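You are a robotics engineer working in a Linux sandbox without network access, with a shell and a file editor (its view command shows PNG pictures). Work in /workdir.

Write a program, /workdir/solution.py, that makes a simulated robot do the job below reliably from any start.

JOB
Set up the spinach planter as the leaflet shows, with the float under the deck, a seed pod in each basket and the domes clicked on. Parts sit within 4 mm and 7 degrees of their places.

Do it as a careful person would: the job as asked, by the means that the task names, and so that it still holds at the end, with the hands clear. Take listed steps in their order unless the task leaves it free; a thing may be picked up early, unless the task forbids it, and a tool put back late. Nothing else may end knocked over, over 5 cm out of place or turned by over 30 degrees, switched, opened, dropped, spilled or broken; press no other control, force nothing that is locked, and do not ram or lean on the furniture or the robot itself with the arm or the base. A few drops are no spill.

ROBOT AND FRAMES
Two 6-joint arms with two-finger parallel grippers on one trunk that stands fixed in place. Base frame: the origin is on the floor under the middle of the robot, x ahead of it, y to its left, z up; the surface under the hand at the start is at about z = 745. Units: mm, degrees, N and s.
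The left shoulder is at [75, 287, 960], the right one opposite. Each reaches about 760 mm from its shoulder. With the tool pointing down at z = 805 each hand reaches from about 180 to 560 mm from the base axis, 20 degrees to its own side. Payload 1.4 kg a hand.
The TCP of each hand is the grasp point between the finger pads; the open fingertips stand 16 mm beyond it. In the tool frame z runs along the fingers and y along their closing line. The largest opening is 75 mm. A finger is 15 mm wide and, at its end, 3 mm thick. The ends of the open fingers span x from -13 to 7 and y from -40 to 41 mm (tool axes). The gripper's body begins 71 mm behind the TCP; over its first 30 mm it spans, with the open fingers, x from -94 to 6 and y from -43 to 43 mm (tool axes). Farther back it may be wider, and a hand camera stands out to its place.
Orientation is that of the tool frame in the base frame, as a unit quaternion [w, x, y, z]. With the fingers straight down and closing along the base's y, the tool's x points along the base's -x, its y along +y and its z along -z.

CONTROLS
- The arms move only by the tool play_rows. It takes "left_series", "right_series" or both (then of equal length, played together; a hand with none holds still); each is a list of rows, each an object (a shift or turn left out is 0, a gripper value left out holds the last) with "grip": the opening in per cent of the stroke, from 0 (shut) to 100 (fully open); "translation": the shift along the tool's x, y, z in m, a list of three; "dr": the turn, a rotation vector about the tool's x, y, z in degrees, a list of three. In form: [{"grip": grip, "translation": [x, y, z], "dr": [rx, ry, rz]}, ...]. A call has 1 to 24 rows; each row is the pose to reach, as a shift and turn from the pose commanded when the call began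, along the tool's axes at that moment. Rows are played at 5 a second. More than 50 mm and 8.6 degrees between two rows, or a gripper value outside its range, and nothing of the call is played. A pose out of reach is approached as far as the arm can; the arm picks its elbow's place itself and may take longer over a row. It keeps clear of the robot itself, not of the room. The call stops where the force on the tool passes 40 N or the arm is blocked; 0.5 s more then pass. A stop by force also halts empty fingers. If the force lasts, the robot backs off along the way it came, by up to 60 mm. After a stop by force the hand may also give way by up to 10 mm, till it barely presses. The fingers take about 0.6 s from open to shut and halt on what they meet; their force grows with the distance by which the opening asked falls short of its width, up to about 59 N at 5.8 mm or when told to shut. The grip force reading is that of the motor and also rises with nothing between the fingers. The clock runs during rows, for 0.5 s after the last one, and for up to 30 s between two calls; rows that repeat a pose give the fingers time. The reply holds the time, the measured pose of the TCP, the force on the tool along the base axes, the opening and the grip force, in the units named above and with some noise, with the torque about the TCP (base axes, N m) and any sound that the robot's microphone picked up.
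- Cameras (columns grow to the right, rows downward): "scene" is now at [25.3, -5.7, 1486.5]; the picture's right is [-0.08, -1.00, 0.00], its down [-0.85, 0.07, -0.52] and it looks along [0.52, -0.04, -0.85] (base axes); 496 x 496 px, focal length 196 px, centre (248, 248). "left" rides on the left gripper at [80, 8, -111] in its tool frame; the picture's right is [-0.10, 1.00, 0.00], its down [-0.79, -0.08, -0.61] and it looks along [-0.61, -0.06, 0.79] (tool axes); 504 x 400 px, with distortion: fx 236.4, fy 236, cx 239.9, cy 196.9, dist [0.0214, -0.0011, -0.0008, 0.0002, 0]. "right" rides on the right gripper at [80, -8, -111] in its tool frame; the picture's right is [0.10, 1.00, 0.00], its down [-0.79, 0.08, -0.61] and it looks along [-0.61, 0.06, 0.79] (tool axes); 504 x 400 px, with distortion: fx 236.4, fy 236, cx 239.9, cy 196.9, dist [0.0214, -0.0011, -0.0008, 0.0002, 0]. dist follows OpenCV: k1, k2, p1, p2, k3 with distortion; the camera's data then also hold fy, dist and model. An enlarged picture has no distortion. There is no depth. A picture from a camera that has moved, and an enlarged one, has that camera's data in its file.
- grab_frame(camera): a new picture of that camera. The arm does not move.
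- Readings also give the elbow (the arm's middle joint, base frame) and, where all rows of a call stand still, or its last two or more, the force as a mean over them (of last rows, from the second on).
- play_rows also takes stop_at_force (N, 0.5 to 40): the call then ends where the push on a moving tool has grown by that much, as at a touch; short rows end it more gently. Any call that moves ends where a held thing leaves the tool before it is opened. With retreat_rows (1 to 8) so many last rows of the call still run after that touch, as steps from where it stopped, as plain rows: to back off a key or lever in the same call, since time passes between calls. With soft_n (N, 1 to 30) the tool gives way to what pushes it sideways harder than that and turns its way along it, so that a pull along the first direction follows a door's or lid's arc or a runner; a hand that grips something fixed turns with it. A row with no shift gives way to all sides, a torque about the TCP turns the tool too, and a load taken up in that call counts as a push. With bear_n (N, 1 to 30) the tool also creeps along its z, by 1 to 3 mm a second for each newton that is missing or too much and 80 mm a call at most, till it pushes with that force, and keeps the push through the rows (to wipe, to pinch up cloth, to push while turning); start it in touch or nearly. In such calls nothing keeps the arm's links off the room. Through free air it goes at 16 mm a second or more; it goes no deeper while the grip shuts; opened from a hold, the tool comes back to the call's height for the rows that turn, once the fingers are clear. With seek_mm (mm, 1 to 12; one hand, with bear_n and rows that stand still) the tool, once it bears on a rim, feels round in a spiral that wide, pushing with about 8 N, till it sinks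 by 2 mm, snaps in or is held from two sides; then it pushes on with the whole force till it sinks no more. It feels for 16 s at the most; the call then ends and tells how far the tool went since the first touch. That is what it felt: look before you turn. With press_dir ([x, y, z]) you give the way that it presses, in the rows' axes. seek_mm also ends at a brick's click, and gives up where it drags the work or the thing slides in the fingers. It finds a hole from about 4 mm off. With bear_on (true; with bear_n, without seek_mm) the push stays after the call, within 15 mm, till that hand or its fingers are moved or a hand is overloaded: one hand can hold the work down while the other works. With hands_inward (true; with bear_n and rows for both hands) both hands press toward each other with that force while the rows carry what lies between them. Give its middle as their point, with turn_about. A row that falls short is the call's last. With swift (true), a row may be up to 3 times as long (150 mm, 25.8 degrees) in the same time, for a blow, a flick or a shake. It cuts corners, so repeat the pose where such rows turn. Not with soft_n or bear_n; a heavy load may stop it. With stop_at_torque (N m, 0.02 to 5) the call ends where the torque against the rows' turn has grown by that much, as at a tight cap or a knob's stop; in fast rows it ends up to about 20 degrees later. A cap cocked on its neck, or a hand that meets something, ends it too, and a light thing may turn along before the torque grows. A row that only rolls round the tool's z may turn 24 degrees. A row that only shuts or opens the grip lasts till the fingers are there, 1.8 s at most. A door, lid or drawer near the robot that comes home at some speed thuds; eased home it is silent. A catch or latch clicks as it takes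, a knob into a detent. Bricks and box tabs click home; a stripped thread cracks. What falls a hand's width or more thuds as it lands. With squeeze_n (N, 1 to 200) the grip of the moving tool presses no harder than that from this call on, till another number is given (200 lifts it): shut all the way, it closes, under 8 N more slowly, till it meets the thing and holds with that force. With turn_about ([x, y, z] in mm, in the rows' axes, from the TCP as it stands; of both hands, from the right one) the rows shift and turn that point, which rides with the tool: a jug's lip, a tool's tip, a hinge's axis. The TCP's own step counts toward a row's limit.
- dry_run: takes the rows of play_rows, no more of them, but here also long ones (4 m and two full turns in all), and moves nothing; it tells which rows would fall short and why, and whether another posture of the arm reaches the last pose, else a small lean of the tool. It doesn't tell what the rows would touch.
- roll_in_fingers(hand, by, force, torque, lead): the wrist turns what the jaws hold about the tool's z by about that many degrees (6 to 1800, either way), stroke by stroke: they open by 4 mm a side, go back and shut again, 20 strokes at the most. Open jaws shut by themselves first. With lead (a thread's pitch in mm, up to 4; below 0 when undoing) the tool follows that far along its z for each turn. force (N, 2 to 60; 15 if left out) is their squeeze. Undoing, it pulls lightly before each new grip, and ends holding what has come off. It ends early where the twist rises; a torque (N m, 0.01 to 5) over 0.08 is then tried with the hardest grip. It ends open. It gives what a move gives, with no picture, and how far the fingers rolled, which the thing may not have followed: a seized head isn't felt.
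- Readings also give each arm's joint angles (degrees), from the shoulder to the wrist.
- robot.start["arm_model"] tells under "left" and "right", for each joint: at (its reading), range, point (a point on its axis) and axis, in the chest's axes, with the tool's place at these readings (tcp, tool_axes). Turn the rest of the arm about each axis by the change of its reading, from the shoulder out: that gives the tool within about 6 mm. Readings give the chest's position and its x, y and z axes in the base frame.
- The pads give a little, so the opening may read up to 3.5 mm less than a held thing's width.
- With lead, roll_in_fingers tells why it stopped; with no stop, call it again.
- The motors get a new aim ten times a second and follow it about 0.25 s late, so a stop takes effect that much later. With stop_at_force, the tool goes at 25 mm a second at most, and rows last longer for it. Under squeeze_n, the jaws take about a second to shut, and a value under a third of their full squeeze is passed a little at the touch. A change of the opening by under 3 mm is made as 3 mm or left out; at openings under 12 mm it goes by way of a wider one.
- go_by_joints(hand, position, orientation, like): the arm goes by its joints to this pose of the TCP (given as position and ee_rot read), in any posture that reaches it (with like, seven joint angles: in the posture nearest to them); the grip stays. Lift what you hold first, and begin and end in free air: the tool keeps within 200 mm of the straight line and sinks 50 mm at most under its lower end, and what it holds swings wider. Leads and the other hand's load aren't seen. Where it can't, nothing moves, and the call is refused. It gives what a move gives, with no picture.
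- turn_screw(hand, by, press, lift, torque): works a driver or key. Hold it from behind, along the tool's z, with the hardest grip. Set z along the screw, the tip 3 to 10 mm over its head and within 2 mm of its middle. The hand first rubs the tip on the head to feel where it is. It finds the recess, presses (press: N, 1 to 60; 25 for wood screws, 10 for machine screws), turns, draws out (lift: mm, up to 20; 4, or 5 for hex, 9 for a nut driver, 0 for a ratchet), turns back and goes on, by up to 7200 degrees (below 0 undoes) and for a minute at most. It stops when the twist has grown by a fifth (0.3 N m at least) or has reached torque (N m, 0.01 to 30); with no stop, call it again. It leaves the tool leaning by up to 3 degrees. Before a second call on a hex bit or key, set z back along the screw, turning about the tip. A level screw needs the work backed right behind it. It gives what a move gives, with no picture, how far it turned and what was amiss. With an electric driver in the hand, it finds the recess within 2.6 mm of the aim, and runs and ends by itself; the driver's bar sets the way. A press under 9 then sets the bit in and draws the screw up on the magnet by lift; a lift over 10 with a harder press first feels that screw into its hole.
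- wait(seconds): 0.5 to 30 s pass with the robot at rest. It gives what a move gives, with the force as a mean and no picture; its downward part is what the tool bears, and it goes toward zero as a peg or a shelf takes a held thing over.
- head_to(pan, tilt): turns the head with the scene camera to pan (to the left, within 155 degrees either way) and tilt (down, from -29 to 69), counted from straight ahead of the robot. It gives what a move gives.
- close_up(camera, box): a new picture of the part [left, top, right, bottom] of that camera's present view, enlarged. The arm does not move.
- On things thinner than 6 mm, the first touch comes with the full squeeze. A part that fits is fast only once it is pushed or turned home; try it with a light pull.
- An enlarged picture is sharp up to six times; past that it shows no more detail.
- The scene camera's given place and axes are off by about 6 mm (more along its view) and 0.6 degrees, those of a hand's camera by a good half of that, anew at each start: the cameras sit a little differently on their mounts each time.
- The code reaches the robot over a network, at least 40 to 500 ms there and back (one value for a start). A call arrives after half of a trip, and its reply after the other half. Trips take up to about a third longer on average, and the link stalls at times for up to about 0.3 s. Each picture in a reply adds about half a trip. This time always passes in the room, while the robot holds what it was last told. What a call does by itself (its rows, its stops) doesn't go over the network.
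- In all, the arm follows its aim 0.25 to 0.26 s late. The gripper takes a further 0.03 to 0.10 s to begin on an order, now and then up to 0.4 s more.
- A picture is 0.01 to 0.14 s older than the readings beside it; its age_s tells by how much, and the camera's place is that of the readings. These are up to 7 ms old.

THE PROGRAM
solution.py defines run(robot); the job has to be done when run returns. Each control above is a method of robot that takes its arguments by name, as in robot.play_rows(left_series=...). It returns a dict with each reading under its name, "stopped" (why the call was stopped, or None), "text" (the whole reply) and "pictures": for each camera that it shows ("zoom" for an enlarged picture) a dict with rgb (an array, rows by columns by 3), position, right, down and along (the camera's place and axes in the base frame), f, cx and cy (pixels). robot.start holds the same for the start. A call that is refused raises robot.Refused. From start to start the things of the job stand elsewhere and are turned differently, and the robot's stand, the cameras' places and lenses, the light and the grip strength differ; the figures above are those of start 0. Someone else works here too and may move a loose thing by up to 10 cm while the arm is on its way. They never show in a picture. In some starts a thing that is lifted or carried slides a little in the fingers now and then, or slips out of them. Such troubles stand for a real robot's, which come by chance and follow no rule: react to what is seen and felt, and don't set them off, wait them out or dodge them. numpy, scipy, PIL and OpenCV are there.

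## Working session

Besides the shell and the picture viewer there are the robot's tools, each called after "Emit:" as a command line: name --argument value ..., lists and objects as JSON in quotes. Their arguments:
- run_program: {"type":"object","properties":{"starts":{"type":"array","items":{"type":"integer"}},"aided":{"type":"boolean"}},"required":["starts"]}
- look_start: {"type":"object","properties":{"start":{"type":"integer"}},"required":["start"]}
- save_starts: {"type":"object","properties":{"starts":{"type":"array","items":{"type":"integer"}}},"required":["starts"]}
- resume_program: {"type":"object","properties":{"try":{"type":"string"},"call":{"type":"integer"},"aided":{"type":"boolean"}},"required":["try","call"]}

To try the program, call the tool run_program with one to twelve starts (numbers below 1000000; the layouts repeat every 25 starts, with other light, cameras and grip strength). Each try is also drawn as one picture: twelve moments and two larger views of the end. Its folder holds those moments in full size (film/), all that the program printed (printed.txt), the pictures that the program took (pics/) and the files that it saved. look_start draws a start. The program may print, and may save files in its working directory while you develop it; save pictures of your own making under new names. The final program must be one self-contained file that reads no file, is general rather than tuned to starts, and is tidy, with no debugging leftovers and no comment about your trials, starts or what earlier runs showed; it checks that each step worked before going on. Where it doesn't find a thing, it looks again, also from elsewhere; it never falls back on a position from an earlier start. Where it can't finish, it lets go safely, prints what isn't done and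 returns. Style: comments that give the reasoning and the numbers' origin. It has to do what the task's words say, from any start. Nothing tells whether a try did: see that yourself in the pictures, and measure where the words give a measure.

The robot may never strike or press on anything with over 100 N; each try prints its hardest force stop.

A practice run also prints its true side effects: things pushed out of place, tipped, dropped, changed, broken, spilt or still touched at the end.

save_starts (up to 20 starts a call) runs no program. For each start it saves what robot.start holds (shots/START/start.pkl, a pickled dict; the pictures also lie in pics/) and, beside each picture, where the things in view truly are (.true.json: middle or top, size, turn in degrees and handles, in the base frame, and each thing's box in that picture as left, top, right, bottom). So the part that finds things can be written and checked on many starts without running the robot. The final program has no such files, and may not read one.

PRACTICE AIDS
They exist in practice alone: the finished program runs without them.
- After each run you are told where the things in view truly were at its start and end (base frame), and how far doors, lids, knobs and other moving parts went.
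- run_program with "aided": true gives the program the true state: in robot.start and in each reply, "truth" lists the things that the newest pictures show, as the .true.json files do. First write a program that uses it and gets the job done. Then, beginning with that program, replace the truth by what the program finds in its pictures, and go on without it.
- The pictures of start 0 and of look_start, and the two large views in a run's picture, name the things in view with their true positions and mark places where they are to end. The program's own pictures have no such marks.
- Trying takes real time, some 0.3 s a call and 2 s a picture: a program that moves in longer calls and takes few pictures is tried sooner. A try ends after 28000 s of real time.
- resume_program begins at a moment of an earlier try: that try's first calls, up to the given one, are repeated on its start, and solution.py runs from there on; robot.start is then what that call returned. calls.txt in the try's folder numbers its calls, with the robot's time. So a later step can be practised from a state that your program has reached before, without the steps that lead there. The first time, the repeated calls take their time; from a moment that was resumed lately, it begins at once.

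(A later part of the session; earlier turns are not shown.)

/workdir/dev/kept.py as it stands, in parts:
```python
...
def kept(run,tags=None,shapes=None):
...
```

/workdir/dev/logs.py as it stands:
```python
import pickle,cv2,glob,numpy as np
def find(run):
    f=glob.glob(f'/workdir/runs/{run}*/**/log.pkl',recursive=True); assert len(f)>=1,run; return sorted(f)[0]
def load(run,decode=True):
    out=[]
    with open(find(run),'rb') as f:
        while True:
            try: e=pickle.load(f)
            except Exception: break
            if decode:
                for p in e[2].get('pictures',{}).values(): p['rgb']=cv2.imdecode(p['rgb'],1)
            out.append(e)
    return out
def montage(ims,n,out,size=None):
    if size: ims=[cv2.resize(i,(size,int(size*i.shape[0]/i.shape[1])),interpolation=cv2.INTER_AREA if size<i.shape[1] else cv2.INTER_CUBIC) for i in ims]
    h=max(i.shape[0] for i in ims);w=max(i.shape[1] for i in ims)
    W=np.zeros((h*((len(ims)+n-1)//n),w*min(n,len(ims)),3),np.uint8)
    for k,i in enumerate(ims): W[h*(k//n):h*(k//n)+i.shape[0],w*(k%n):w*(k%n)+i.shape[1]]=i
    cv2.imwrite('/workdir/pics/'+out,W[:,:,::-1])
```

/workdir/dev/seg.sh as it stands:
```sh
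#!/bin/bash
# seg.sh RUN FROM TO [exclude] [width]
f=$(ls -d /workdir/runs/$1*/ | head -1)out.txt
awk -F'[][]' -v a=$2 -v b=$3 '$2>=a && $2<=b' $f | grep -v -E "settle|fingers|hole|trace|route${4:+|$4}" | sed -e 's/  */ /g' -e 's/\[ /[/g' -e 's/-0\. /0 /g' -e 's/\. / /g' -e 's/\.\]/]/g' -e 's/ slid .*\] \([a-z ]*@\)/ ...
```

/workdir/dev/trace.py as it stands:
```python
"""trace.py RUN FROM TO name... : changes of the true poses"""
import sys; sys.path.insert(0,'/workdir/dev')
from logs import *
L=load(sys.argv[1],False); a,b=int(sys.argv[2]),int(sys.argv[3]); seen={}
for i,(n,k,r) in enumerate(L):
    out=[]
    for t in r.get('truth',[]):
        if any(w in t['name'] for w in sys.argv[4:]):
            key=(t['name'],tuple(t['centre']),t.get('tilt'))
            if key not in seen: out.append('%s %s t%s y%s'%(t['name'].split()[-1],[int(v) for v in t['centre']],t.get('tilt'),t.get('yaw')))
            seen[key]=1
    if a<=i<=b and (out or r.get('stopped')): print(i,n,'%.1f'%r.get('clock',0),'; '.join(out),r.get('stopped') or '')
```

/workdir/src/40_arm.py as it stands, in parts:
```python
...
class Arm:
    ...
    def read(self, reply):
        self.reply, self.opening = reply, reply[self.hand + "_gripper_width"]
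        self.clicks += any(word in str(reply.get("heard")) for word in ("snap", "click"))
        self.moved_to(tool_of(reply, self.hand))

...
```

```bash
cd /workdir && dev/seg.sh 015_start0 779 801 "" 160; python3 dev/trace.py 015_start0 785 801 bar post | cut -c1-140; python3 - <<'P'
exec(open('/workdir/dev/kept.py').read())
K=kept('015_start0',['held','again','close'],['light bar'])
ims=[cv2.resize(k['v'].rgb,(400,int(400*k['v'].rgb.shape[0]/k['v'].rgb.shape[1]))) for k in (K[2],K[4],K[-1])]
montage(ims,3,'m.png')
P
```

```text
[779] grip [0.3 0.2 2.2 0.1 -0.3 0.3] width 48.8 50
[782] held 0.98 0.96 128 3.0 [0.4 0.2 1.4 0.1 0.1 -0.4] light bar@[364 -37 1012] t0 ERR [0.4 0.7 2.4] t1
[783] held 0.69 0.41 69 2.6 [-0.8 -0.8 -0.3 -0.1 0.2 0.1] light bar@[363 -37 1012] t1 ERR [-0.3 -0.1 2.1] t1
[783] place q [34 10 87 57 -27 -50] (4.999999999999986, 66)
[789] held 0.71 0.45 72 8.7 [-1.3 -1.5 -1.1 -0.1 0.2 0.1] light bar@[364 -37 1000] t0 ERR [-0.3 -0.1 1.1] t0
[789] lined [2.3 0.2] 0.1
[793] held 0.73 0.47 74 0.5 [-0.1 0.3 0.1 0 0.1 0 ] light bar@[365 -36 1001] t0 ERR [-0.3 0.7 0.9] t0
[793] lined [0.8 0 ] 0.1
[795] held 0.69 0.41 70 0.3 [0.1 0 0 0 0.1 0 ] light bar@[365 -36 981] t0 ERR [-0.8 0.3 0.9] t0
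[795] lower [1.3 0.4] [0.9, 1.0, -0.5] light bar@[365 -36 981] t0 ERR [-0.8 0.3 0.9] t0
[801] seated light bar 0.73 0.42 134 3.2 [-2.4 0.2 -0.5 0.4 0.8 0.1] free 0.78 [-1.1 0.2 -3 -0.6 1.5 -0.6] TRUE (([-0.7, 0 , 215 ]), 0, 90.0)
[801] PRINT done
785 play_rows 1231.7 bar [363, -31, 996] t1 y90.0 
786 play_rows 1232.5 bar [364, -31, 997] t0 y90.0 
787 play_rows 1233.4 bar [364, -31, 997] t1 y90.0 
788 play_rows 1234.3 bar [364, -31, 998] t0 y90.0 
789 close_up 0.0 bar [364, -31, 999] t0 y90.0 
790 play_rows 1235.4 bar [365, -31, 999] t0 y90.0 
791 play_rows 1236.2 bar [365, -30, 999] t0 y90.0 
792 play_rows 1237.1 bar [365, -30, 1000] t0 y90.0 
794 play_rows 1239.2 post [365, 134, 877] t0 y-31.0; bar [365, -30, 980] t0 y90.0 
796 play_rows 1240.4 post [365, 134, 877] t1 y-32.0; bar [363, -31, 977] t1 y90.0 
797 play_rows 1241.6 bar [365, -30, 972] t0 y90.0 
```

View /workdir/pics/m.png

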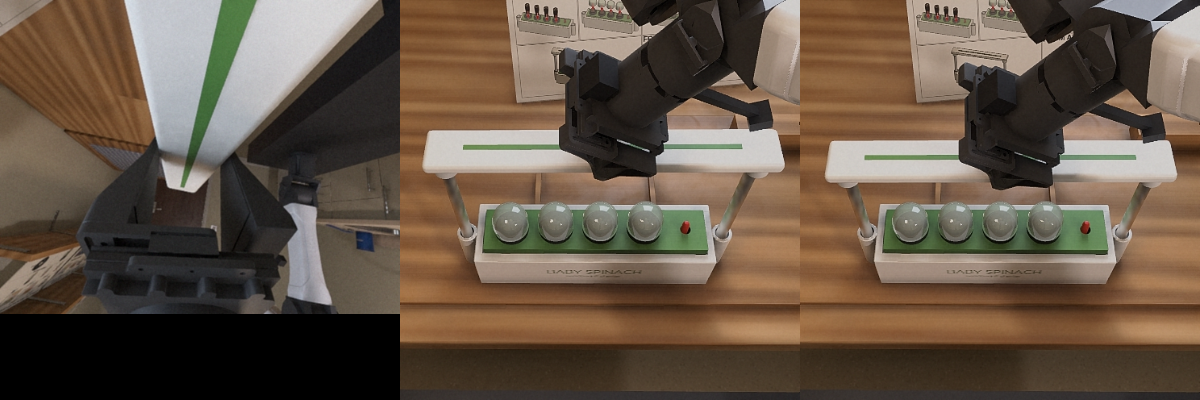

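```bash
cd /workdir && ls -la . src dev && wc src/* && cat src/55_stock.py
```

```text
.:
total 216
drwxr-xr-x 10 agent agent   4096 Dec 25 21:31 .
drwxr-xr-x 22 root  root    4096 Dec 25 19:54 ..
drwxr-xr-x  2 agent agent   4096 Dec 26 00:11 __pycache__
-rwxr-xr-x  1 agent agent    374 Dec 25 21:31 build.sh
drwxr-xr-x  2 agent agent   4096 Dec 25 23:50 dev
drwxr-xr-x  2 agent agent   4096 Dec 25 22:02 pics
-rwxr-xr-x  1 agent agent    666 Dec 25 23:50 resume.sh
drwxr-xr-x 38 agent agent   4096 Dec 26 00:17 runs
drwxr-xr-x 15 agent agent   4096 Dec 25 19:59 shots
-rw-r--r--  1 agent agent 164877 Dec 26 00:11 solution.py
drwxr-xr-x  2 agent agent   4096 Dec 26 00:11 src
drwxr-xr-x  2 agent agent   4096 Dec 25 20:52 src_old
drwxr-xr-x  3 agent agent   4096 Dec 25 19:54 start0

dev:
total 120
drwxr-xr-x  2 agent agent 4096 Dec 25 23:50 .
drwxr-xr-x 10 agent agent 4096 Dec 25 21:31 ..
-rw-r--r--  1 agent agent 1632 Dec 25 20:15 base.py
-rw-r--r--  1 agent agent 2908 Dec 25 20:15 calib0.py
-rw-r--r--  1 agent agent 2284 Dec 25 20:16 calib1.py
-rw-r--r--  1 agent agent 2711 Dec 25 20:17 calib2.py
-rw-r--r--  1 agent agent 2967 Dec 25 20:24 common.py
-rw-r--r--  1 agent agent  785 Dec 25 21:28 data.py
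-rw-r--r--  1 agent agent 1920 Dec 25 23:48 domes.py
-rwxr-xr-x  1 agent agent  426 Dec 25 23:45 ev.sh
-rw-r--r--  1 agent agent 2858 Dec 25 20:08 exp_collect.py
-rw-r--r--  1 agent agent 1439 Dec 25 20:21 exp_fine.py
-rw-r--r--  1 agent agent 2270 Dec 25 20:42 exp_press.py
-rw-r--r--  1 agent agent 3018 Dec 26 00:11 exp_seek.py
-rw-r--r--  1 agent agent 2197 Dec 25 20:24 exp_shapes.py
-rw-r--r--  1 agent agent 1313 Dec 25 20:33 exp_survey.py
-rw-r--r--  1 agent agent 7017 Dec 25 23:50 harness.py
-rw-r--r--  1 agent agent 1828 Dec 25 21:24 kept.py
-rw-r--r--  1 agent agent  238 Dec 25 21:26 kept0.py
-rw-r--r--  1 agent agent  758 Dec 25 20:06 kin0.py
-rw-r--r--  1 agent agent  946 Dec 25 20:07 logs.py
-rw-r--r--  1 agent agent 4223 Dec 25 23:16 mock.py
-rw-r--r--  1 agent agent   63 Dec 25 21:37 only1.py
-rwxr-xr-x  1 agent agent  344 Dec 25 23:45 seg.sh
-rw-r--r--  1 agent agent 3619 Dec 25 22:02 shapefit.py
-rw-r--r--  1 agent agent 1755 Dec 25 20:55 t.py
-rw-r--r--  1 agent agent 1062 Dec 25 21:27 t2.py
-rw-r--r--  1 agent agent  675 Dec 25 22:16 trace.py

src:
total 136
drwxr-xr-x  2 agent agent  4096 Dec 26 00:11 .
drwxr-xr-x 10 agent agent  4096 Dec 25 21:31 ..
-rw-r--r--  1 agent agent  5098 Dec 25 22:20 10_geometry.py
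-rw-r--r--  1 agent agent 14782 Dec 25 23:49 20_vision.py
-rw-r--r--  1 agent agent 14733 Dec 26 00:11 30_shapes.py
-rw-r--r--  1 agent agent 16149 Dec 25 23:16 40_arm.py
-rw-r--r--  1 agent agent 16028 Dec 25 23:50 50_scene.py
-rw-r--r--  1 agent agent  8913 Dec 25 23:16 55_stock.py
-rw-r--r--  1 agent agent 10020 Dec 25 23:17 60_plan.py
-rw-r--r--  1 agent agent 28907 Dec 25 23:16 70_job.py
   151    693   5098 src/10_geometry.py
   293   2033  14782 src/20_vision.py
   281   2153  14733 src/30_shapes.py
   290   2016  16149 src/40_arm.py
   287   2091  16028 src/50_scene.py
   149   1080   8913 src/55_stock.py
   186   1347  10020 src/60_plan.py
   489   3433  28907 src/70_job.py
  2126  14846 114630 total


class Scene:
    """What stands where: the tank with what is fitted in it, and the parts that wait."""

    def __init__(self, robot):
        self.head = head = Head(robot)
        self.wanted = [FLOAT, DECK] + 4 * [BASKET, POD, DOME] + 2 * [POST] + [BAR]
        self.fitted = []  # the parts in the planter, with poses in the tank's frame
        self.loose = []   # the parts that wait
        fit = find_long_part(head.look(corners((250, -380, BOARD_Z), (650, 330, 830))), TANK, TANK_HEIGHT, [BOARD_Z], range(-12, 13, 3))
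        if fit.support < 0.6:
            fit = find_long_part(head.look(None), TANK, TANK_HEIGHT, [BOARD_Z], range(-45, 46, 3))
        view = head.look(apply(fit.pose, corners((-50, -185, 0), (240, 185, 70))))
        fit = Fit(view, TANK, fit.pose, spread((20, 20, 8), (0.6, 0.6, 4)))
        if fit.support < 0.6:
            raise Trouble("the tank is not in sight")
        self.tank = level(fit.pose, BOARD_Z)
        head.anchor(fit.pose, self.tank)
        view.pose = head.correction @ view.given
        self.last_seen = {}
        for shape, foot in ((DECK, BOARD_Z + 10), (BAR, BOARD_Z)):  # the deck comes on two 10 mm blocks
            view.blockers = self.assembly()
            self.last_seen[shape] = level(find_long_part(view, shape, shape.height, [foot], range(-9, 10, 3)).pose, foot)
        dev_frame(self)  # dev
        views = self.wide_views()
        self.board, self.clutter = Board(views, self.tank), []
        self.holder = Thing(HOLDER, level(find_holder(views[2], self.tank).pose, BOARD_Z))
        self.list_long_parts(view, views[2])
        for wide in views:
            self.clutter += Search(wide, self.board, self.solids() + self.clutter).clutter()
        self.list_round_parts(views)

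    def assembly(self):
        return placed(TANK, self.tank) + [solid.at(self.tank) for thing in self.fitted for solid in thing.solids]

    def solids(self, without=()):
        return self.assembly() + [solid for thing in self.loose + [self.holder] if thing not in without for solid in thing.solids]

    def room(self, without=(), more=()):
        return Room(self.board.solids + TRUNK + self.clutter + self.solids(without) + list(more))

    def wide_views(self):
        return [self.head.look(corners((180, low, BENCH_Z), (720, low + 560, 800))) for low in (180, -280, -740)]

    def tank_view(self, more=np.zeros((0, 3))):
        tall = any(thing.shape is POST for thing in self.fitted) or DOME not in self.wanted
        return self.head.look(np.vstack([apply(self.tank, corners((-50, -185, 0), (50, 185, 250 if tall else 120))), more]))

    # -- the long parts ------------------------------------------------------
    def trace_up(self, view, shape, height, T, feet):
        """The pose of a long part that stood at T: there still, or wherever it has got to; None if not in sight."""
        fit = Fit(view, shape, T, spread((3, 3, 0.2), (0.05, 0.05, 1)))
        note("trace", height, round(fit.support, 2), round(fit.weakest, 2), fit.count, gap(T, fit.pose))  # dev
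        if fit.weakest > 0.35:
            return fit.pose
        wide = self.head.look(np.vstack([at[:3, 3] + corners((-170, -300, 0), (170, 300, 60)) for at in (T, self.tank)]))
        wide.blockers = view.blockers
        T = find_long_part(wide, shape, height, feet, heading(T[:3, 0]) + np.arange(-36, 37, 3)).pose
        close = self.head.look(apply(T, corners((-50, -190, 0), (50, 190, height))), 8)
        close.blockers = view.blockers
        flat = [level(T, z) for z in (BENCH_Z, BOARD_Z, BOARD_Z + 10) if abs(z - T[2, 3]) < 8]
        fits = [Fit(close, shape, start, spread((5, 5, 0.2), (0.05, 0.05, 2)), reaches=(8, 6, 4, 2.5, 2)) for start in flat]
        free = Fit(close, shape, T, spread(8, (3, 8, 3)), reaches=(8, 6, 4, 2.5, 2))
        fit = max(fits + [free], key=lambda f: f.weakest - 0.1 * (f is free))
        keep("moved", close, TANK if isinstance(shape, Group) else shape, fit.pose)  # dev
        note("MOVED", height, [round(f.weakest, 2) for f in fits + [free]], round(fit.support, 2), fit.pose[:3, 3], rotvec(fit.pose))  # dev
        return fit.pose if fit.support > 0.6 else None

    def find_tank(self, view):
        """Bring the tank's pose up to date, as it is loose; returns how far it has moved."""
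        members = [(TANK, np.eye(4))] + [(thing.shape, thing.pose) for thing in self.fitted if thing.shape is DECK]
        group = Group(members, [solid for thing in self.fitted if thing.shape is not DECK for solid in thing.solids])
        T = self.trace_up(view, group, TANK_HEIGHT, self.tank, [BOARD_Z])
        if T is None:
            raise Trouble("the tank is not in sight")
        moved = float(np.linalg.norm(apply(T, BAR.ends) - apply(self.tank, BAR.ends), axis=1).max())
        # A view that an arm partly hides is good to about half a millimetre only.
        if moved > 1 or not view.blockers:
            self.tank = level(T, BOARD_Z) if abs(T[2, 3] - BOARD_Z) < 3 and T[2, 2] > 0.9998 else T
        return moved

    def list_long_parts(self, view, side_view):
        self.loose = []
        for shape in (DECK, BAR):
            if shape in self.wanted:
                view.blockers = [solid for thing in self.loose for solid in thing.solids]
                T = self.trace_up(view, shape, shape.height, self.last_seen[shape], [BOARD_Z + 5, BOARD_Z + TANK_HEIGHT])
                if T is not None:
                    self.last_seen[shape] = T
                    self.loose.append(Thing(shape, T))
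        for hole in HOLDER.holes if POST in self.wanted else ():
            side_view.blockers = self.solids()
            fit = Fit(side_view, POST, self.holder.pose @ hole, spread((1, 1, 0.2), (1, 1, 1)), reaches=(4, 3, 2))
            note("hole", round(fit.support, 2), fit.count)  # dev
            if fit.support > 0.65:
                self.loose.append(Thing(POST, self.holder.pose @ hole))

    # -- the round parts -----------------------------------------------------
    def sought(self):
        """The kinds of round part that may lie about."""
        missing = self.wanted.count(POST) > sum(thing.shape is POST for thing in self.loose)
        return [shape for shape in (FLOAT, BASKET, POD, DOME) if shape in self.wanted] + [POST] * missing

    def search(self, view):
        """The round parts that a view shows on the wood, each with its quality."""
        tall = [thing for thing in self.loose if thing.shape in (DECK, BAR, POST)]
        view.blockers = self.solids(without=[thing for thing in self.loose if thing not in tall])
        found = Search(view, self.board, view.blockers + self.clutter).all(self.sought())
        return [(Thing(shape, T), quality) for shape, T, quality in found]

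    def list_round_parts(self, views):
        for thing, quality in sorted(sum((self.search(view) for view in views), []), key=lambda f: -f[1]):
            if quality > 0.63 and all(norm(thing.middle - other.middle) > 22 for other in self.loose):
                self.loose.append(thing)
                note("survey", round(quality, 2), off_truth(thing.shape, thing.pose))  # dev

    def merge(self, thing):
        """Take in a part as a hand camera saw it, in place of what was listed there."""
        self.loose = [other for other in self.loose if norm(thing.middle - other.middle) > 22] + [thing]

    # -- checking ------------------------------------------------------------
    def seated(self, view, seat):
        """The part as it sits in its seat, in the tank's frame; None if the picture does not show it there."""
        shape, T = seat.shape, self.tank @ seat.pose
        view.blockers = [s.at(self.tank) for s in TANK.walls] + self.assembly()[len(TANK.solids):]
        fit = Fit(view, shape, T, spread((2, 2, 0.5), (1, 1, 1)), reaches=(5, 3, 2, 2))
        free = Fit(view, shape, fit.pose, spread(5, 5), reaches=(8, 5, 3, 2, 2))
        keep("seated", view, shape, fit.pose)  # dev
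        note("seated", shape.name, round(fit.support, 2), round(fit.weakest, 2), fit.count, round(fit.surprise, 1), gap(T, fit.pose), "free", round(free.support, 2), gap(T, free.pose), "TRUE", in_tank(shape, fit.pose))  # dev
        if not dev_seated(shape, T):  # dev
            return None  # dev
        return Thing(shape, inv(self.tank) @ fit.pose if shape in (FLOAT, DECK, POST) else seat.pose)

    def check(self, seat=None):
        """Look at the planter, the arms being out of sight; returns the part that sits in the seat, if one does."""
        view = self.tank_view()
        self.find_tank(view)
        return seat and self.seated(view, seat)

    def accept(self, thing):
        self.fitted.append(thing)
        self.wanted.remove(thing.shape)

    def survey(self):
        """List the parts that wait, the arms being out of sight."""
        views = self.wide_views()
        self.list_long_parts(views[1], views[2])
        self.list_round_parts(views)
```

```bash
cd /workdir && cat src/70_job.py
```

```text
# ---------------------------------------------------------------------------
# The job
# ---------------------------------------------------------------------------
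# Where the parts' undersides end, above the tank's.
FLOOR_Z, LEDGE_Z, BASKET_Z, POD_Z, DOME_Z, POST_Z, BAR_Z = 4.0, 62.0, 38.0, 42.0, 87.0, 20.0, 200.0
ATTEMPTS = 8
# After a part has caught on a rim it is aimed anew, then off to each side in turn, in shares of its play.
DITHER = 0.8 * np.array([(0, 0, 0), (0, 0, 0), (1, 0, 0), (-1, 0, 0), (0, 1, 0), (0, -1, 0)])


class Caught(Trouble):
    """A part did not go down into its seat."""


class Job:
    def __init__(self, robot):
        self.arms = {hand: Arm(robot, hand) for hand in HANDS}
        self.robot, self.scene = robot, None
        self.origin = None  # the pose from which the last part was taken
        self.letdowns = []  # the spots at which picking has failed

    # -- getting about ------------------------------------------------------
    def travel(self, arm, goal, opening=None, margin=22, park_other=True):
        """Take an arm to these joint angles by a clear route, the other arm out of the way."""
        other = self.arms[OTHER[arm.hand]]
        if park_other:
            self.park(other)
        if not arm.aim_known:
            arm.take_aim()
        way = route(arm, goal, max(opening or 0, arm.opening), self.scene.room(more=other.solids() + other.burden()), margin)
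        note("route", arm.hand, len(way), [forward(arm.hand, q)[:3, 3].round() for q in way[1:]]) if arm.held else 0  # dev
        arm.follow(arm.paced(way, 30 if arm.held else 40), opening)

    def park(self, arm):
        if abs(arm.q - PARK[arm.hand]).max() > 3:
            self.travel(arm, PARK[arm.hand], margin=35, park_other=False)

    def check(self, seat=None):
        for arm in self.arms.values():
            self.park(arm)
        return self.scene.check(seat)

    # -- getting to know the scene and the arms -----------------------------
    def prepare(self):
        for arm in self.arms.values():
            arm.follow(arm.paced([arm.q, PARK[arm.hand]], 40))
        self.scene = Scene(self.robot)
        for arm in self.arms.values():
            for _ in range(3):
                if self.calibrate(arm):
                    break
            else:
                raise Trouble(f"the {arm.hand} hand's camera does not show the tank")

    def calibrate(self, arm):
        """Look at the tank from the postures that tell most about the arm's errors, and fit those."""
        scene, tank = self.scene, self.scene.tank
        decks = [thing for thing in scene.loose if thing.shape is DECK]
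        target = Group([(TANK, np.eye(4))] + [(DECK, inv(tank) @ deck.pose) for deck in decks])
        middle, room, postures = apply(tank, (40, 0, 50)), scene.room(), []
        arm.forget()
        for roll, side, lean, distance in product((-100, -50, 0, 50, 100), (-30, 0, 30), (-40, -20, 0, 20), (260, 340)):
            R = turn(Z * heading(middle - BASE[arm.hand])) @ turn(vec(side, lean, 0)) @ tool_axes(roll)
            q = inverse(arm.hand, pose(middle - R @ (arm.mount[:3, 3] + distance * unit(vec(-0.25, 0, 1))), R))
            if slack(q) > 3 and room.gaps(arm.balls(q, 75)).min() > 45:
                postures.append((q, arm.sensitivity(q, arm.camera(q), tank)[0] / vec(0.6, 0.6, 0.6, 0.15, 0.15, 0.15)[:, None]))
        for _ in range(min(11, len(postures))):
            gains = [np.linalg.slogdet(np.eye(6) + J @ arm.covariance @ J.T)[1] - 0.004 * abs(q - arm.q).max() for q, J in postures]
            self.travel(arm, postures.pop(int(np.argmax(gains)))[0], 75, margin=45)
            view, starts = arm.look(), [tank]
            if len(arm.sightings) < 3:
                rolled = [pose(view.eye, turn(view.pose[:3, 2] * roll)) @ shifted(tank, -view.eye) for roll in range(-8, 9, 2)]
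                starts = [T for T, _ in sorted((slide(view, target, T, 40, 2) for T in rolled), key=lambda s: -s[1])[:3]]
            prior = np.linalg.inv(4 * arm.doubt(view.angles, tank))
            fit = max((Fit(view, target, tank, prior, T, (8, 6, 4, 2.5, 2, 2)) for T in starts), key=lambda f: f.count)
            note("calib", arm.hand, fit.count, round(fit.support, 2), round(fit.weakest, 2), gap(tank, fit.pose))  # dev
            if fit.support > 0.7:
                arm.learn(view, fit, tank)
            if len(arm.sightings) == 7:
                break
        # All this is void if someone has moved the tank or the deck meanwhile.
        self.check()
        scene.survey()
        moves = [gap(tank, scene.tank)] + [gap(deck.pose, scene.last_seen[DECK]) for deck in decks]
        note(arm.errors, moves)  # dev
        return len(arm.sightings) >= 5 and all(norm(move[:3]) < 1.5 for move in moves)

    # -- looking ------------------------------------------------------------
    def find_again(self, arm, thing):
        """The part as the hand camera shows it now; its neighbours are listed anew as well."""
        scene, shape = self.scene, thing.shape
        if shape in (DECK, BAR, POST):
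            view = arm.look()
            view.blockers = scene.solids(without=[thing])
            prior = spread((8, 8, 1.5), (0.5, 1, 2)) if shape is not POST else spread((1.5, 1.5, 1), (2, 2, 1))
            fit = Fit(view, shape, thing.pose, prior, reaches=(8, 6, 4, 2.5, 2))
            found = [(Thing(shape, fit.pose), fit.support + 0.1)] * (fit.weakest > 0.35)
            note("again", shape.name, round(fit.support, 2), round(fit.weakest, 2), fit.count, gap(thing.pose, fit.pose))  # dev
        else:
            view = arm.look(thing.middle + corners((-60, -60, 0), (60, 60, 1)), 0)
            found = scene.search(view)
        same = [t for t, quality in found if t.shape is shape and norm(t.middle - thing.middle) < 25 and quality > 0.55]
        keep("again", view, shape, same[0].pose if same else thing.pose, arm)  # dev
        note("again", [(round(q, 2), off_truth(t.shape, t.pose)) for t, q in found])  # dev
        if not same:
            raise Trouble(f"the {shape.name} is not where it was seen")
        scene.loose.remove(thing)
        for neighbour in [t for t, quality in found if quality > 0.8] + same[:1]:
            scene.merge(neighbour)
        return same[0]

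    def still_there(self, arm, thing):
        """A last look from close by, as someone may have moved the part."""
        view = arm.look(thing.points if thing.shape not in (DECK, BAR, POST) else None)
        view.blockers = self.scene.solids(without=[thing])
        fit = Fit(view, thing.shape, thing.pose, spread(1.5, 1.5 if thing.shape is not POST else 0.5), reaches=(8, 5, 3, 2))
        keep("close", view, thing.shape, fit.pose, arm)  # dev
        note("close", round(fit.support, 2), round(fit.weakest, 2), fit.count, round(fit.surprise, 1), gap(thing.pose, fit.pose), off_truth(thing.shape, fit.pose))  # dev
        if fit.support < 0.45:
            raise Trouble(f"the {thing.shape.name} is no longer under the hand")

    def see_held(self, arm, view, error):
        """Refit the held part's pose in the fingers; `error` is how well the view knows the tool, in mm.

        Mostly the part is where it was gripped, and the picture adds little. It is taken to have
        slid or swung only if its edges fit clearly better so.
        """
        shape, tool = arm.held.shape, arm.tool
        expected, axes = tool @ arm.held.pose, np.kron(np.eye(2), tool[:3, :3])
        still = axes @ arm.held_doubt @ axes.T + np.linalg.inv(spread(error, error / 5))
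        slid = still + np.linalg.inv(spread_about(tool @ pose(PAD), expected, (5, 1, 5), (3, 8, 3)))
        fit = Fit(view, shape, expected, np.linalg.inv(still), reaches=(5, 3, 2, 2))
        other = Fit(view, shape, expected, np.linalg.inv(slid), reaches=(14, 10, 6, 4, 2.5, 2))
        note("held", round(fit.support, 2), round(fit.weakest, 2), fit.count, round(fit.surprise, 1), gap(expected, fit.pose), "slid", round(other.support, 2), round(other.weakest, 2), gap(expected, other.pose), off_truth(shape, fit.pose))  # dev
        if other.support > fit.support + 0.1 or other.weakest > fit.weakest + 0.25 or fit.surprise > 25:
            fit = other
        keep("held", view, shape, fit.pose, arm)  # dev
        if fit.support > 0.5:
            seen = fit.seen @ np.linalg.inv(np.eye(6) + UNMODELLED @ fit.seen)
            arm.held, arm.held_doubt = Thing(shape, inv(tool) @ fit.pose), axes.T @ np.linalg.inv(fit.prior + seen) @ axes

    def glance_at_held(self, arm):
        """By the hand's own camera. Only the edges that show against the wood are trusted."""
        view = arm.look(apply(arm.tool, arm.held.points))
        view.fingers += self.scene.solids() if arm.held.shape not in (DECK, BAR) else []
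        self.see_held(arm, view, 0.3)

    def oversee(self, arm):
        """By the scene camera: how far the tank has been moved, and where a long part is beside it."""
        view = self.scene.tank_view(np.vstack([solid.points for solid in arm.burden()] + [arm.tool[:3, 3]]))
        view.blockers = arm.solids() + arm.burden()
        moved = self.scene.find_tank(view)
        if arm.held and arm.held.shape in (DECK, BAR, POST):
            view.blockers, view.fingers = self.scene.assembly()[len(TANK.solids):] + [s.at(self.scene.tank) for s in TANK.walls], arm.solids()
            self.see_held(arm, view, 0.7)
        return moved

    # -- picking ------------------------------------------------------------
    def plan(self, seat, things, gently=True):
        """The best (arm, thing, grasp, stance) for bringing one of these things to a seat.

        If there is none, the fingers may push the small parts beside it out of their way.
        """
        scene, grasps, best, limit = self.scene, grasps_of(seat.shape), None, np.inf
        small = [] if gently else [thing for thing in scene.loose if thing.shape in (BASKET, POD, DOME)]
        places = {hand: placing(arm, seat, scene.tank, grasps, scene.room()) for hand, arm in self.arms.items()}
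        picks = [(arm, thing, picking(arm, thing, grasps, scene.room(without=small + [thing])))
                 for arm in self.arms.values() for thing in things]
        for arm, thing, pick in picks:
            limit, i = best_grasp(pick, places[arm.hand], limit)
            if i is not None:
                best = arm, thing, grasps[i], pick.best(i)
        # A part that lies the wrong way up for both hands is passed from one to the other.
        for arm, thing, pick in picks if isinstance(seat.shape, Lathe) and limit > 14 else ():
            own = np.array([g.cost for g in grasps]) / 2 + 8
            order = [i for i in np.argsort(own + pick.bounds.min(1))[:30] if own[i] + pick.best(i).cost < limit]
            for i in sorted(order, key=lambda i: own[i] + pick.best(i).cost)[:4]:
                for cost, _ in second_grasps(grasps[i], places[OTHER[arm.hand]])[:1]:
                    if own[i] + pick.best(i).cost + cost < limit:
                        limit, best = own[i] + pick.best(i).cost + cost, (arm, thing, grasps[i], pick.best(i))
        if best is None and gently:
            return self.plan(seat, things, False)
        if best is None:
            raise Trouble(f"no way to bring a {seat.shape.name} to its place")
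        note("plan", best[0].hand, round(limit, 1), best[1].middle, "tilt", round(angle(best[1].pose[:3, 2], Z)), "q", best[0].roughly(best[3].tool).round(), best[3].opening, "hold", apply(best[2].pose, PAD), round(angle(best[2].pose[:3, 2], -Z)))  # dev
        return best

    def candidates(self, shape):
        """The parts of one kind that have let the hand down least often."""
        things = [thing for thing in self.scene.loose if thing.shape is shape]
        counts = [sum(norm(spot - thing.middle) < 15 for spot in self.letdowns) for thing in things]
        if not things or min(counts) >= 3:
            self.sweep(shape)
            things = [thing for thing in self.scene.loose if thing.shape is shape]
            counts = [sum(norm(spot - thing.middle) < 15 for spot in self.letdowns) for thing in things]
        if not things:
            raise Trouble(f"no {shape.name} is in sight")
        return [thing for thing, count in zip(things, counts) if count == min(counts)]

    def sweep(self, shape):
        """Look for a part with the hand cameras, from all over the bench."""
        scene, known = self.scene, [thing.middle for thing in self.scene.loose]
        for arm in self.arms.values() if isinstance(shape, Lathe) else ():
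            for x, y in ((280, 470), (430, 470), (430, 250), (280, 250), (280, 30), (430, 30)):
                at = vec(x, y * SIDE[arm.hand], 950)
                q = arm.roughly(pose(at, tool_axes(heading(at - BASE[arm.hand]), 5)))
                if slack(q) > 2 and scene.room().gaps(arm.balls(q, 75)).min() > 20:
                    self.travel(arm, q, 75)
                    new = [thing for thing, quality in scene.search(arm.look())
                           if quality > 0.6 and all(norm(thing.middle - middle) > 22 for middle in known)]
                    for thing in new:
                        scene.merge(thing)
                    if any(thing.shape is shape for thing in new):
                        return

    def pick(self, seat):
        shape = seat.shape
        arm, thing, grasp, stance = self.plan(seat, self.candidates(shape))
        self.letdowns.append(thing.middle)
        # The hand camera is best at placing the part from close to the posture in which it is taken.
        for _ in range(3):
            self.travel(arm, arm.solve(backed(stance.tool, STANDOFF)), stance.opening)
            arm, thing, grasp, stance = self.plan(seat, [self.find_again(arm, thing)])
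            step = gap(arm.tool, backed(stance.tool, STANDOFF))
            if norm(step[:3]) < 20 and norm(step[3:]) < 18:
                break
        else:
            self.travel(arm, arm.solve(backed(stance.tool, STANDOFF)), stance.opening)
        arm.glide(backed(stance.tool, STANDOFF - 10), backed(stance.tool, 32), grip=stance.opening)
        self.still_there(arm, thing)
        self.take(arm, shape, grasp, stance.tool)
        self.origin = thing.pose
        self.scene.loose.remove(thing)
        arm.glide(shifted(stance.tool, rise_of(thing, self.scene.room()) * Z), speed=8)
        self.letdowns.pop()
        return arm

    def take(self, arm, shape, grasp, tool):
        """Go in and shut the fingers on a part for which `tool` is the right pose."""
        arm.glide(tool, speed=8)
        note("reach", gap(tool @ pose(PAD), arm.tool @ pose(PAD)))  # dev
        if norm(apply(arm.tool, PAD) - apply(tool, PAD)) > 8:
            raise Trouble(f"the fingers met something on their way to the {shape.name}")
        arm.settle(tool, PAD, vec(2.5, 2.5, 2, 3, 3, 1.5 if shape in (DECK, BAR) else 3), 3)
        arm.grip(0, squeeze_n=shape.squeeze)
        note("grip", gap(tool @ pose(PAD), arm.tool @ pose(PAD)), "width", arm.opening, round(grasp.width))  # dev
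        if not -6 < arm.opening - grasp.width < 4:
            raise Trouble(f"the fingers closed to {arm.opening:.0f} mm on the {shape.name}")
        # The pads centre the part between them and square it; along their faces it stays as it stood.
        off = gap(pose(PAD), inv(arm.tool) @ tool @ pose(PAD)) * (1, 0, 1, 0, 1, 0)
        arm.held = Thing(shape, nudged(pose(PAD), off) @ pose(-PAD) @ inv(grasp.pose))
        arm.held_doubt = np.linalg.inv(spread_about(pose(PAD), arm.held.pose, (1, 0.5, 1), (1, 1.5, 1)))

    def hand_over(self, giver, seat):
        """Pass the held part to the other hand, over the board behind the tank."""
        scene, taker, shape = self.scene, self.arms[OTHER[giver.hand]], seat.shape
        place = placing(taker, seat, scene.tank, grasps_of(shape), scene.room())
        first = Grasp(inv(giver.held.pose), giver.opening, 0)
        tool, grasp = meeting(giver, taker, second_grasps(first, place), scene.room(), apply(scene.tank, (110, 0, 180)))
        self.travel(giver, giver.solve(tool))
        self.glance_at_held(giver)
        tool = giver.tool @ giver.held.pose @ grasp.pose
        note("meet", tool[:3, 3], giver.q, taker.solve(tool), "hold", apply(grasp.pose, PAD), round(angle(grasp.pose[:3, 2], -Z)))  # dev
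        self.travel(taker, taker.solve(backed(tool, STANDOFF)), grasp.width + 18, park_other=False)
        taker.glide(backed(tool, 30))
        self.take(taker, shape, grasp, tool)
        taker.held_doubt = 4 * taker.held_doubt
        giver.held = None
        giver.grip(first.width + 14)
        giver.glide(backed(giver.tool, 50))
        self.park(giver)
        return taker

    # -- placing ------------------------------------------------------------
    def orient(self, arm, seat):
        """Choose which way the held part is to face in its seat, as round ones may face any way.

        Returns the height and the opening at which to let go, or None if the hand cannot get there.
        """
        scene, held = self.scene, arm.held
        stance = placing(arm, seat, scene.tank, [Grasp(inv(held.pose), arm.opening + 1, 0)], scene.room()).best(0)
        if stance.tool is None:
            return None
        T = inv(scene.tank @ seat.pose) @ stance.tool @ held.pose
        arm.held = Thing(held.shape, held.pose @ pose(R=T[:3, :3].T))
        return T[2, 3], stance.opening

    def tool_for(self, arm, T):
        """The tool's pose that puts the held part at T in the tank's frame."""
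        return self.scene.tank @ T @ inv(arm.held.pose)

    def lookout(self, arm, seat):
        """A posture beside the seat at which the held part shows against wood; rather behind the tank,
        where a part that slips out stays on the bench."""
        options, room, assembly = [], self.scene.room(), self.scene.assembly()
        for aside, up in product((60, 80, 105, -60, -80, 0), (HOVER, HOVER + 20)):
            tool = self.tool_for(arm, shifted(seat.gates[0], (aside, 0, up)))
            q = arm.roughly(tool)
            if slack(q) > 2 and room.gaps(arm.balls(q, arm.opening)).min() > 10:
                eye, points = apply(tool, arm.mount[:3, 3]), apply(tool @ arm.held.pose, arm.held.shape.balls[:, :3])
                behind = np.any([solid.hides(eye, 3 * points - 2 * eye) for solid in assembly], 0).mean()
                options.append((4 * behind + abs(aside) / 100 + (aside < 0) + up / 50 + strain(q) / 2, tool))
        return arm.solve(min(options, key=lambda o: o[0])[1] if options else self.tool_for(arm, shifted(seat.gates[0], HOVER * Z)))

    def miss(self, arm, T):
        """By how much the ends of the held part lie beside and above where pose T has them."""
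        ends = arm.held.shape.ends
        off = apply(inv(self.scene.tank) @ arm.tool @ arm.held.pose, ends) - apply(T, ends)
        return np.hypot(off[:, 0], off[:, 1]).max(), off[:, 2].max()

    def lower(self, arm, T):
        """The soft arm stops short where the part catches; a long part swings in the fingers instead."""
        arm.glide(self.tool_for(arm, T), speed=6)
        if arm.held.shape in (DECK, BAR):
            self.oversee(arm)
        note("lower", np.round(self.miss(arm, T), 1), arm.reply[arm.hand + "_force"], off_truth(arm.held.shape, arm.tool @ arm.held.pose))  # dev
        if self.miss(arm, T)[1] > 5:
            raise Caught(f"the {arm.held.shape.name} stopped {self.miss(arm, T)[1]:.0f} mm short")

    def line_up(self, arm, seat, gate):
        long = seat.shape in (DECK, BAR)
        tolerance = vec(seat.play / 2, seat.play / 2, 2, 0.6 if long else 1, 1, 0.3 if long else 5)
        for _ in range(3):
            arm.settle(self.tool_for(arm, gate), arm.held.pose[:3, 3], tolerance)
            moved = self.oversee(arm)
            note("lined", np.round(self.miss(arm, gate), 1), round(moved, 1))  # dev
            if moved > 8:
                raise Trouble("the tank has been moved")
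            if not 0.7 * seat.play < self.miss(arm, gate)[0] < 8:
                break
        if self.miss(arm, gate)[0] > seat.play + 2:
            raise Trouble(f"the {seat.shape.name} does not come into line")

    def place(self, arm, seat, aside):
        if not self.orient(arm, seat):
            if not isinstance(seat.shape, Lathe):
                raise Trouble(f"the {seat.shape.name} sits askew in the fingers")
            arm = self.hand_over(arm, seat)
            self.orient(arm, seat)
        self.travel(arm, self.lookout(arm, seat))
        self.glance_at_held(arm)
        self.oversee(arm)
        way = self.orient(arm, seat)
        if not way:
            raise Trouble(f"the {seat.shape.name} sits askew in the fingers")
        note("place", "q", arm.q.round(), way)  # dev
        gates = [shifted(gate, aside) for gate in seat.gates]
        self.travel(arm, arm.solve(self.tool_for(arm, shifted(gates[0], HOVER * Z))), margin=8)
        arm.glide(self.tool_for(arm, gates[0]), speed=8)
        self.line_up(arm, seat, gates[0])
        for above, gate in zip(gates, gates[1:]):
            self.lower(arm, shifted(above, (gate - above)[2, 3] * Z))
            self.line_up(arm, seat, gate)
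        self.lower(arm, shifted(gates[-1], ((seat.pose - gates[-1])[2, 3] + way[0]) * Z))
        self.let_go(arm, way[1])
        return arm

    def let_go(self, arm, opening):
        """The fingers first open just a little, so that a part that was under strain stays between them."""
        arm.held = None
        arm.grip(min(arm.opening + 5, opening), opening)
        arm.glide(backed(arm.tool, STANDOFF))

    def click_home(self, seat):
        """Press a dome down with shut fingertips till it clicks. That takes about 15 N."""
        scene, top = self.scene, seat.shape.height * Z
        # At a lean of 10 degrees the push runs through the wrist's axis. The lower corner of the tips touches.
        tips = [grasp_at(top, tool_axes(0, lean), 0, abs(lean - 10) / 15, TIP) for lean in range(5, 41, 5)]
        room = scene.room()
        choices = [(tip.cost + stances.best(i).cost, arm, stances.best(i).tool) for arm in self.arms.values()
                   for stances in [Stances(arm, DOME, scene.tank @ seat.pose, tips, room, 20, [(3, 0, 0)])] for i, tip in enumerate(tips)]
        _, arm, tool = min(choices, key=lambda choice: choice[0])
        if tool is None:
            raise Trouble("no way to press the dome")
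        tool = inv(scene.tank) @ shifted(tool, -3 * Z)
        self.travel(arm, arm.solve(scene.tank @ shifted(tool, 25 * Z)), 0)
        if self.oversee(arm) > 8:
            raise Trouble("the tank has been moved")
        tool, clicks = scene.tank @ tool, arm.clicks
        arm.glide(shifted(tool, 6 * Z), speed=8)
        arm.settle(shifted(tool, 6 * Z), TIP, vec(1.5, 1.5, 2, 3, 3, 5))
        arm.glide(shifted(tool, -4 * Z), speed=5)
        note("touch", arm.hand, arm.q.round(), gap(tool @ pose(TIP), arm.tool @ pose(TIP)))  # dev
        q = arm.solve(shifted(tool, -2 * Z))
        for forces in ((4, 8, 12, 15), (18,), (21,), (24,), (27,)):
            arm.follow([q] * len(forces), push=forces)
            note("push", forces[-1], gap(tool @ pose(TIP), arm.tool @ pose(TIP)), arm.reply[arm.hand + "_force"], off_truth(seat.shape, scene.tank @ seat.pose))  # dev
            if arm.clicks > clicks:
                break
        arm.follow([q] * 3, push=np.array([2, 1, 0]) * forces[-1] / 3, rest=0)
        arm.glide(shifted(tool, 25 * Z))
        return arm.clicks > clicks

    # -- when things go wrong -----------------------------------------------
    def draw_back(self):
        """Free the hands: empty ones back along the fingers, one that holds a part upwards."""
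        for arm in sorted(self.arms.values(), key=lambda arm: bool(arm.held)):
            if abs(arm.q - PARK[arm.hand]).max() > 3:
                if not arm.held and arm.opening > 3 and arm.reply[arm.hand + "_gripper_force"] > 4:
                    arm.grip(arm.opening + 14)
                up = rise_of(Thing(arm.held.shape, arm.tool @ arm.held.pose), self.scene.room()) if arm.held else 0
                goals = [shifted(arm.tool, up * Z)] * bool(up) + [backed(arm.tool, mm) for mm in (50, 25)]
                for goal in [goal for goal in goals if slack(arm.roughly(goal)) > 0][:1]:
                    arm.glide(goal, speed=8)

    def put_down(self, arm):
        """Set the held part back where it came from, or on the nearest free spot of the board."""
        scene, shape, room = self.scene, arm.held.shape, self.scene.room()
        axes = [self.origin[:3, :3]] if shape in (DECK, BAR) else [
            turn(Z * yaw) @ turn(Y * tilt) for tilt in POSTURES[shape][shape is POST:] for yaw in range(0, 360, 45 if tilt % 180 else 360)]
        spots = apply(scene.board.pose, [(x, y, 0) for x in range(-90, 131, 55) for y in range(-330, 331, 55)])
        poses = [pose(spot - R @ shape.middle * (1, 1, 0) - (shape.balls[:, :3] @ R[2] - shape.balls[:, 3]).min() * Z, R)
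                 for spot in sorted(spots, key=lambda spot: norm(spot - self.origin[:3, 3])) for R in axes]
        for T in [self.origin] + poses:
            if room.gaps(balls_at(T, shape.balls))[2:].min() > (2 if T is self.origin else 25):
                spot = Seat(shape, inv(scene.tank) @ T, [inv(scene.tank) @ shifted(T, 15 * Z)], 5, (2, 5, 8))
                way = self.orient(arm, spot)
                if way:
                    self.travel(arm, arm.solve(self.tool_for(arm, shifted(spot.gates[0], HOVER * Z))))
                    arm.glide(self.tool_for(arm, shifted(spot.pose, way[0] * Z)), speed=6)
                    return self.let_go(arm, way[1])
        raise Trouble(f"no free spot for the {shape.name}")

    # -- the leaflet's steps ------------------------------------------------
    def seats(self):
        """The seats in the leaflet's order. Each is worked out from how the parts before it have come to sit."""
        def seat(shape, T, heights, play, drops):
            return Seat(shape, T, [shifted(T, height * Z) for height in heights], play, drops)

        def fitted(shape):
            return [thing.pose for thing in self.scene.fitted if thing.shape is shape]

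        yield seat(FLOAT, pose((0, FLOAT_Y, FLOOR_Z)), (70, 16), 2.5, (2, 4, 7))
        # The deck goes over the float's rod first, wherever that stands, and then into the tank's rim.
        rod = apply(fitted(FLOAT)[0], FLOAT.height * Z) - FLOAT_Y * Y
        gates = [pose(rod + 4 * Z), pose((0, 0, TANK_HEIGHT + 4))]
        yield Seat(DECK, pose(LEDGE_Z * Z), gates, 1.4, (2, 4, 6))
        # Each arm fills the row from its far end, so that it need not reach over what is there.
        holes = [level(fitted(DECK)[0] @ pose(y * Y), 0) for y in HOLES_Y]
        for T in holes[::-1]:
            yield seat(BASKET, shifted(T, BASKET_Z * Z), (44,), 4, (3, 5, 7, 9))
        for T in holes[::-1]:
            yield seat(POD, shifted(T, POD_Z * Z), (55,), 4, (4, 7, 10, 13, 17, 22))
        for T in holes:
            yield seat(DOME, shifted(T, DOME_Z * Z), (22, 10), 2, (-2, 1))
        for y in (SOCKET_Y, -SOCKET_Y):
            yield seat(POST, pose((0, y, POST_Z)), (55,), 1.5, (2, 5))
        left, right = (apply(T, POST.height * Z) for T in fitted(POST))
        yield seat(BAR, pose((left + right) / 2 * (1, 1, 0) + BAR_Z * Z, turn(Z * (heading(left - right) - 90))), (25,), 1.5, (5,))

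    def carrier(self):
        return next((arm for arm in self.arms.values() if arm.held), None)

    def fill(self, seat):
        """Bring a part into its seat and see that it is there, taking what happens as it comes."""
        caught, failures, clicked = 0, 0, False
        for _ in range(ATTEMPTS):
            try:
                if not self.carrier():
                    thing, failures = self.check(seat), 0
                    if thing and (clicked or seat.shape is not DOME):
                        return self.scene.accept(thing)
                    clicked = bool(thing) and self.click_home(seat)
                    if thing:
                        continue
                    self.scene.survey()
                    self.pick(seat)
                if failures < 4:
                    self.place(self.carrier(), seat, seat.play * DITHER[caught % len(DITHER)])
                else:
                    self.put_down(self.carrier())
            except Trouble as trouble:
                print(f"{trouble}; trying again")
                caught, failures = caught + isinstance(trouble, Caught), failures + 1
                self.draw_back()
        raise Trouble(f"a {seat.shape.name} is still not in its place")


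def run(robot):
    job = Job(robot)
    dev_start(job) or job.prepare()
    for k, seat in enumerate(job.seats()):
        if dev_skip(job, k, seat):  # dev
            continue  # dev
        dev_fill(job, seat)  # dev
        dev_after(job, k, seat)  # dev
    print("done")
```

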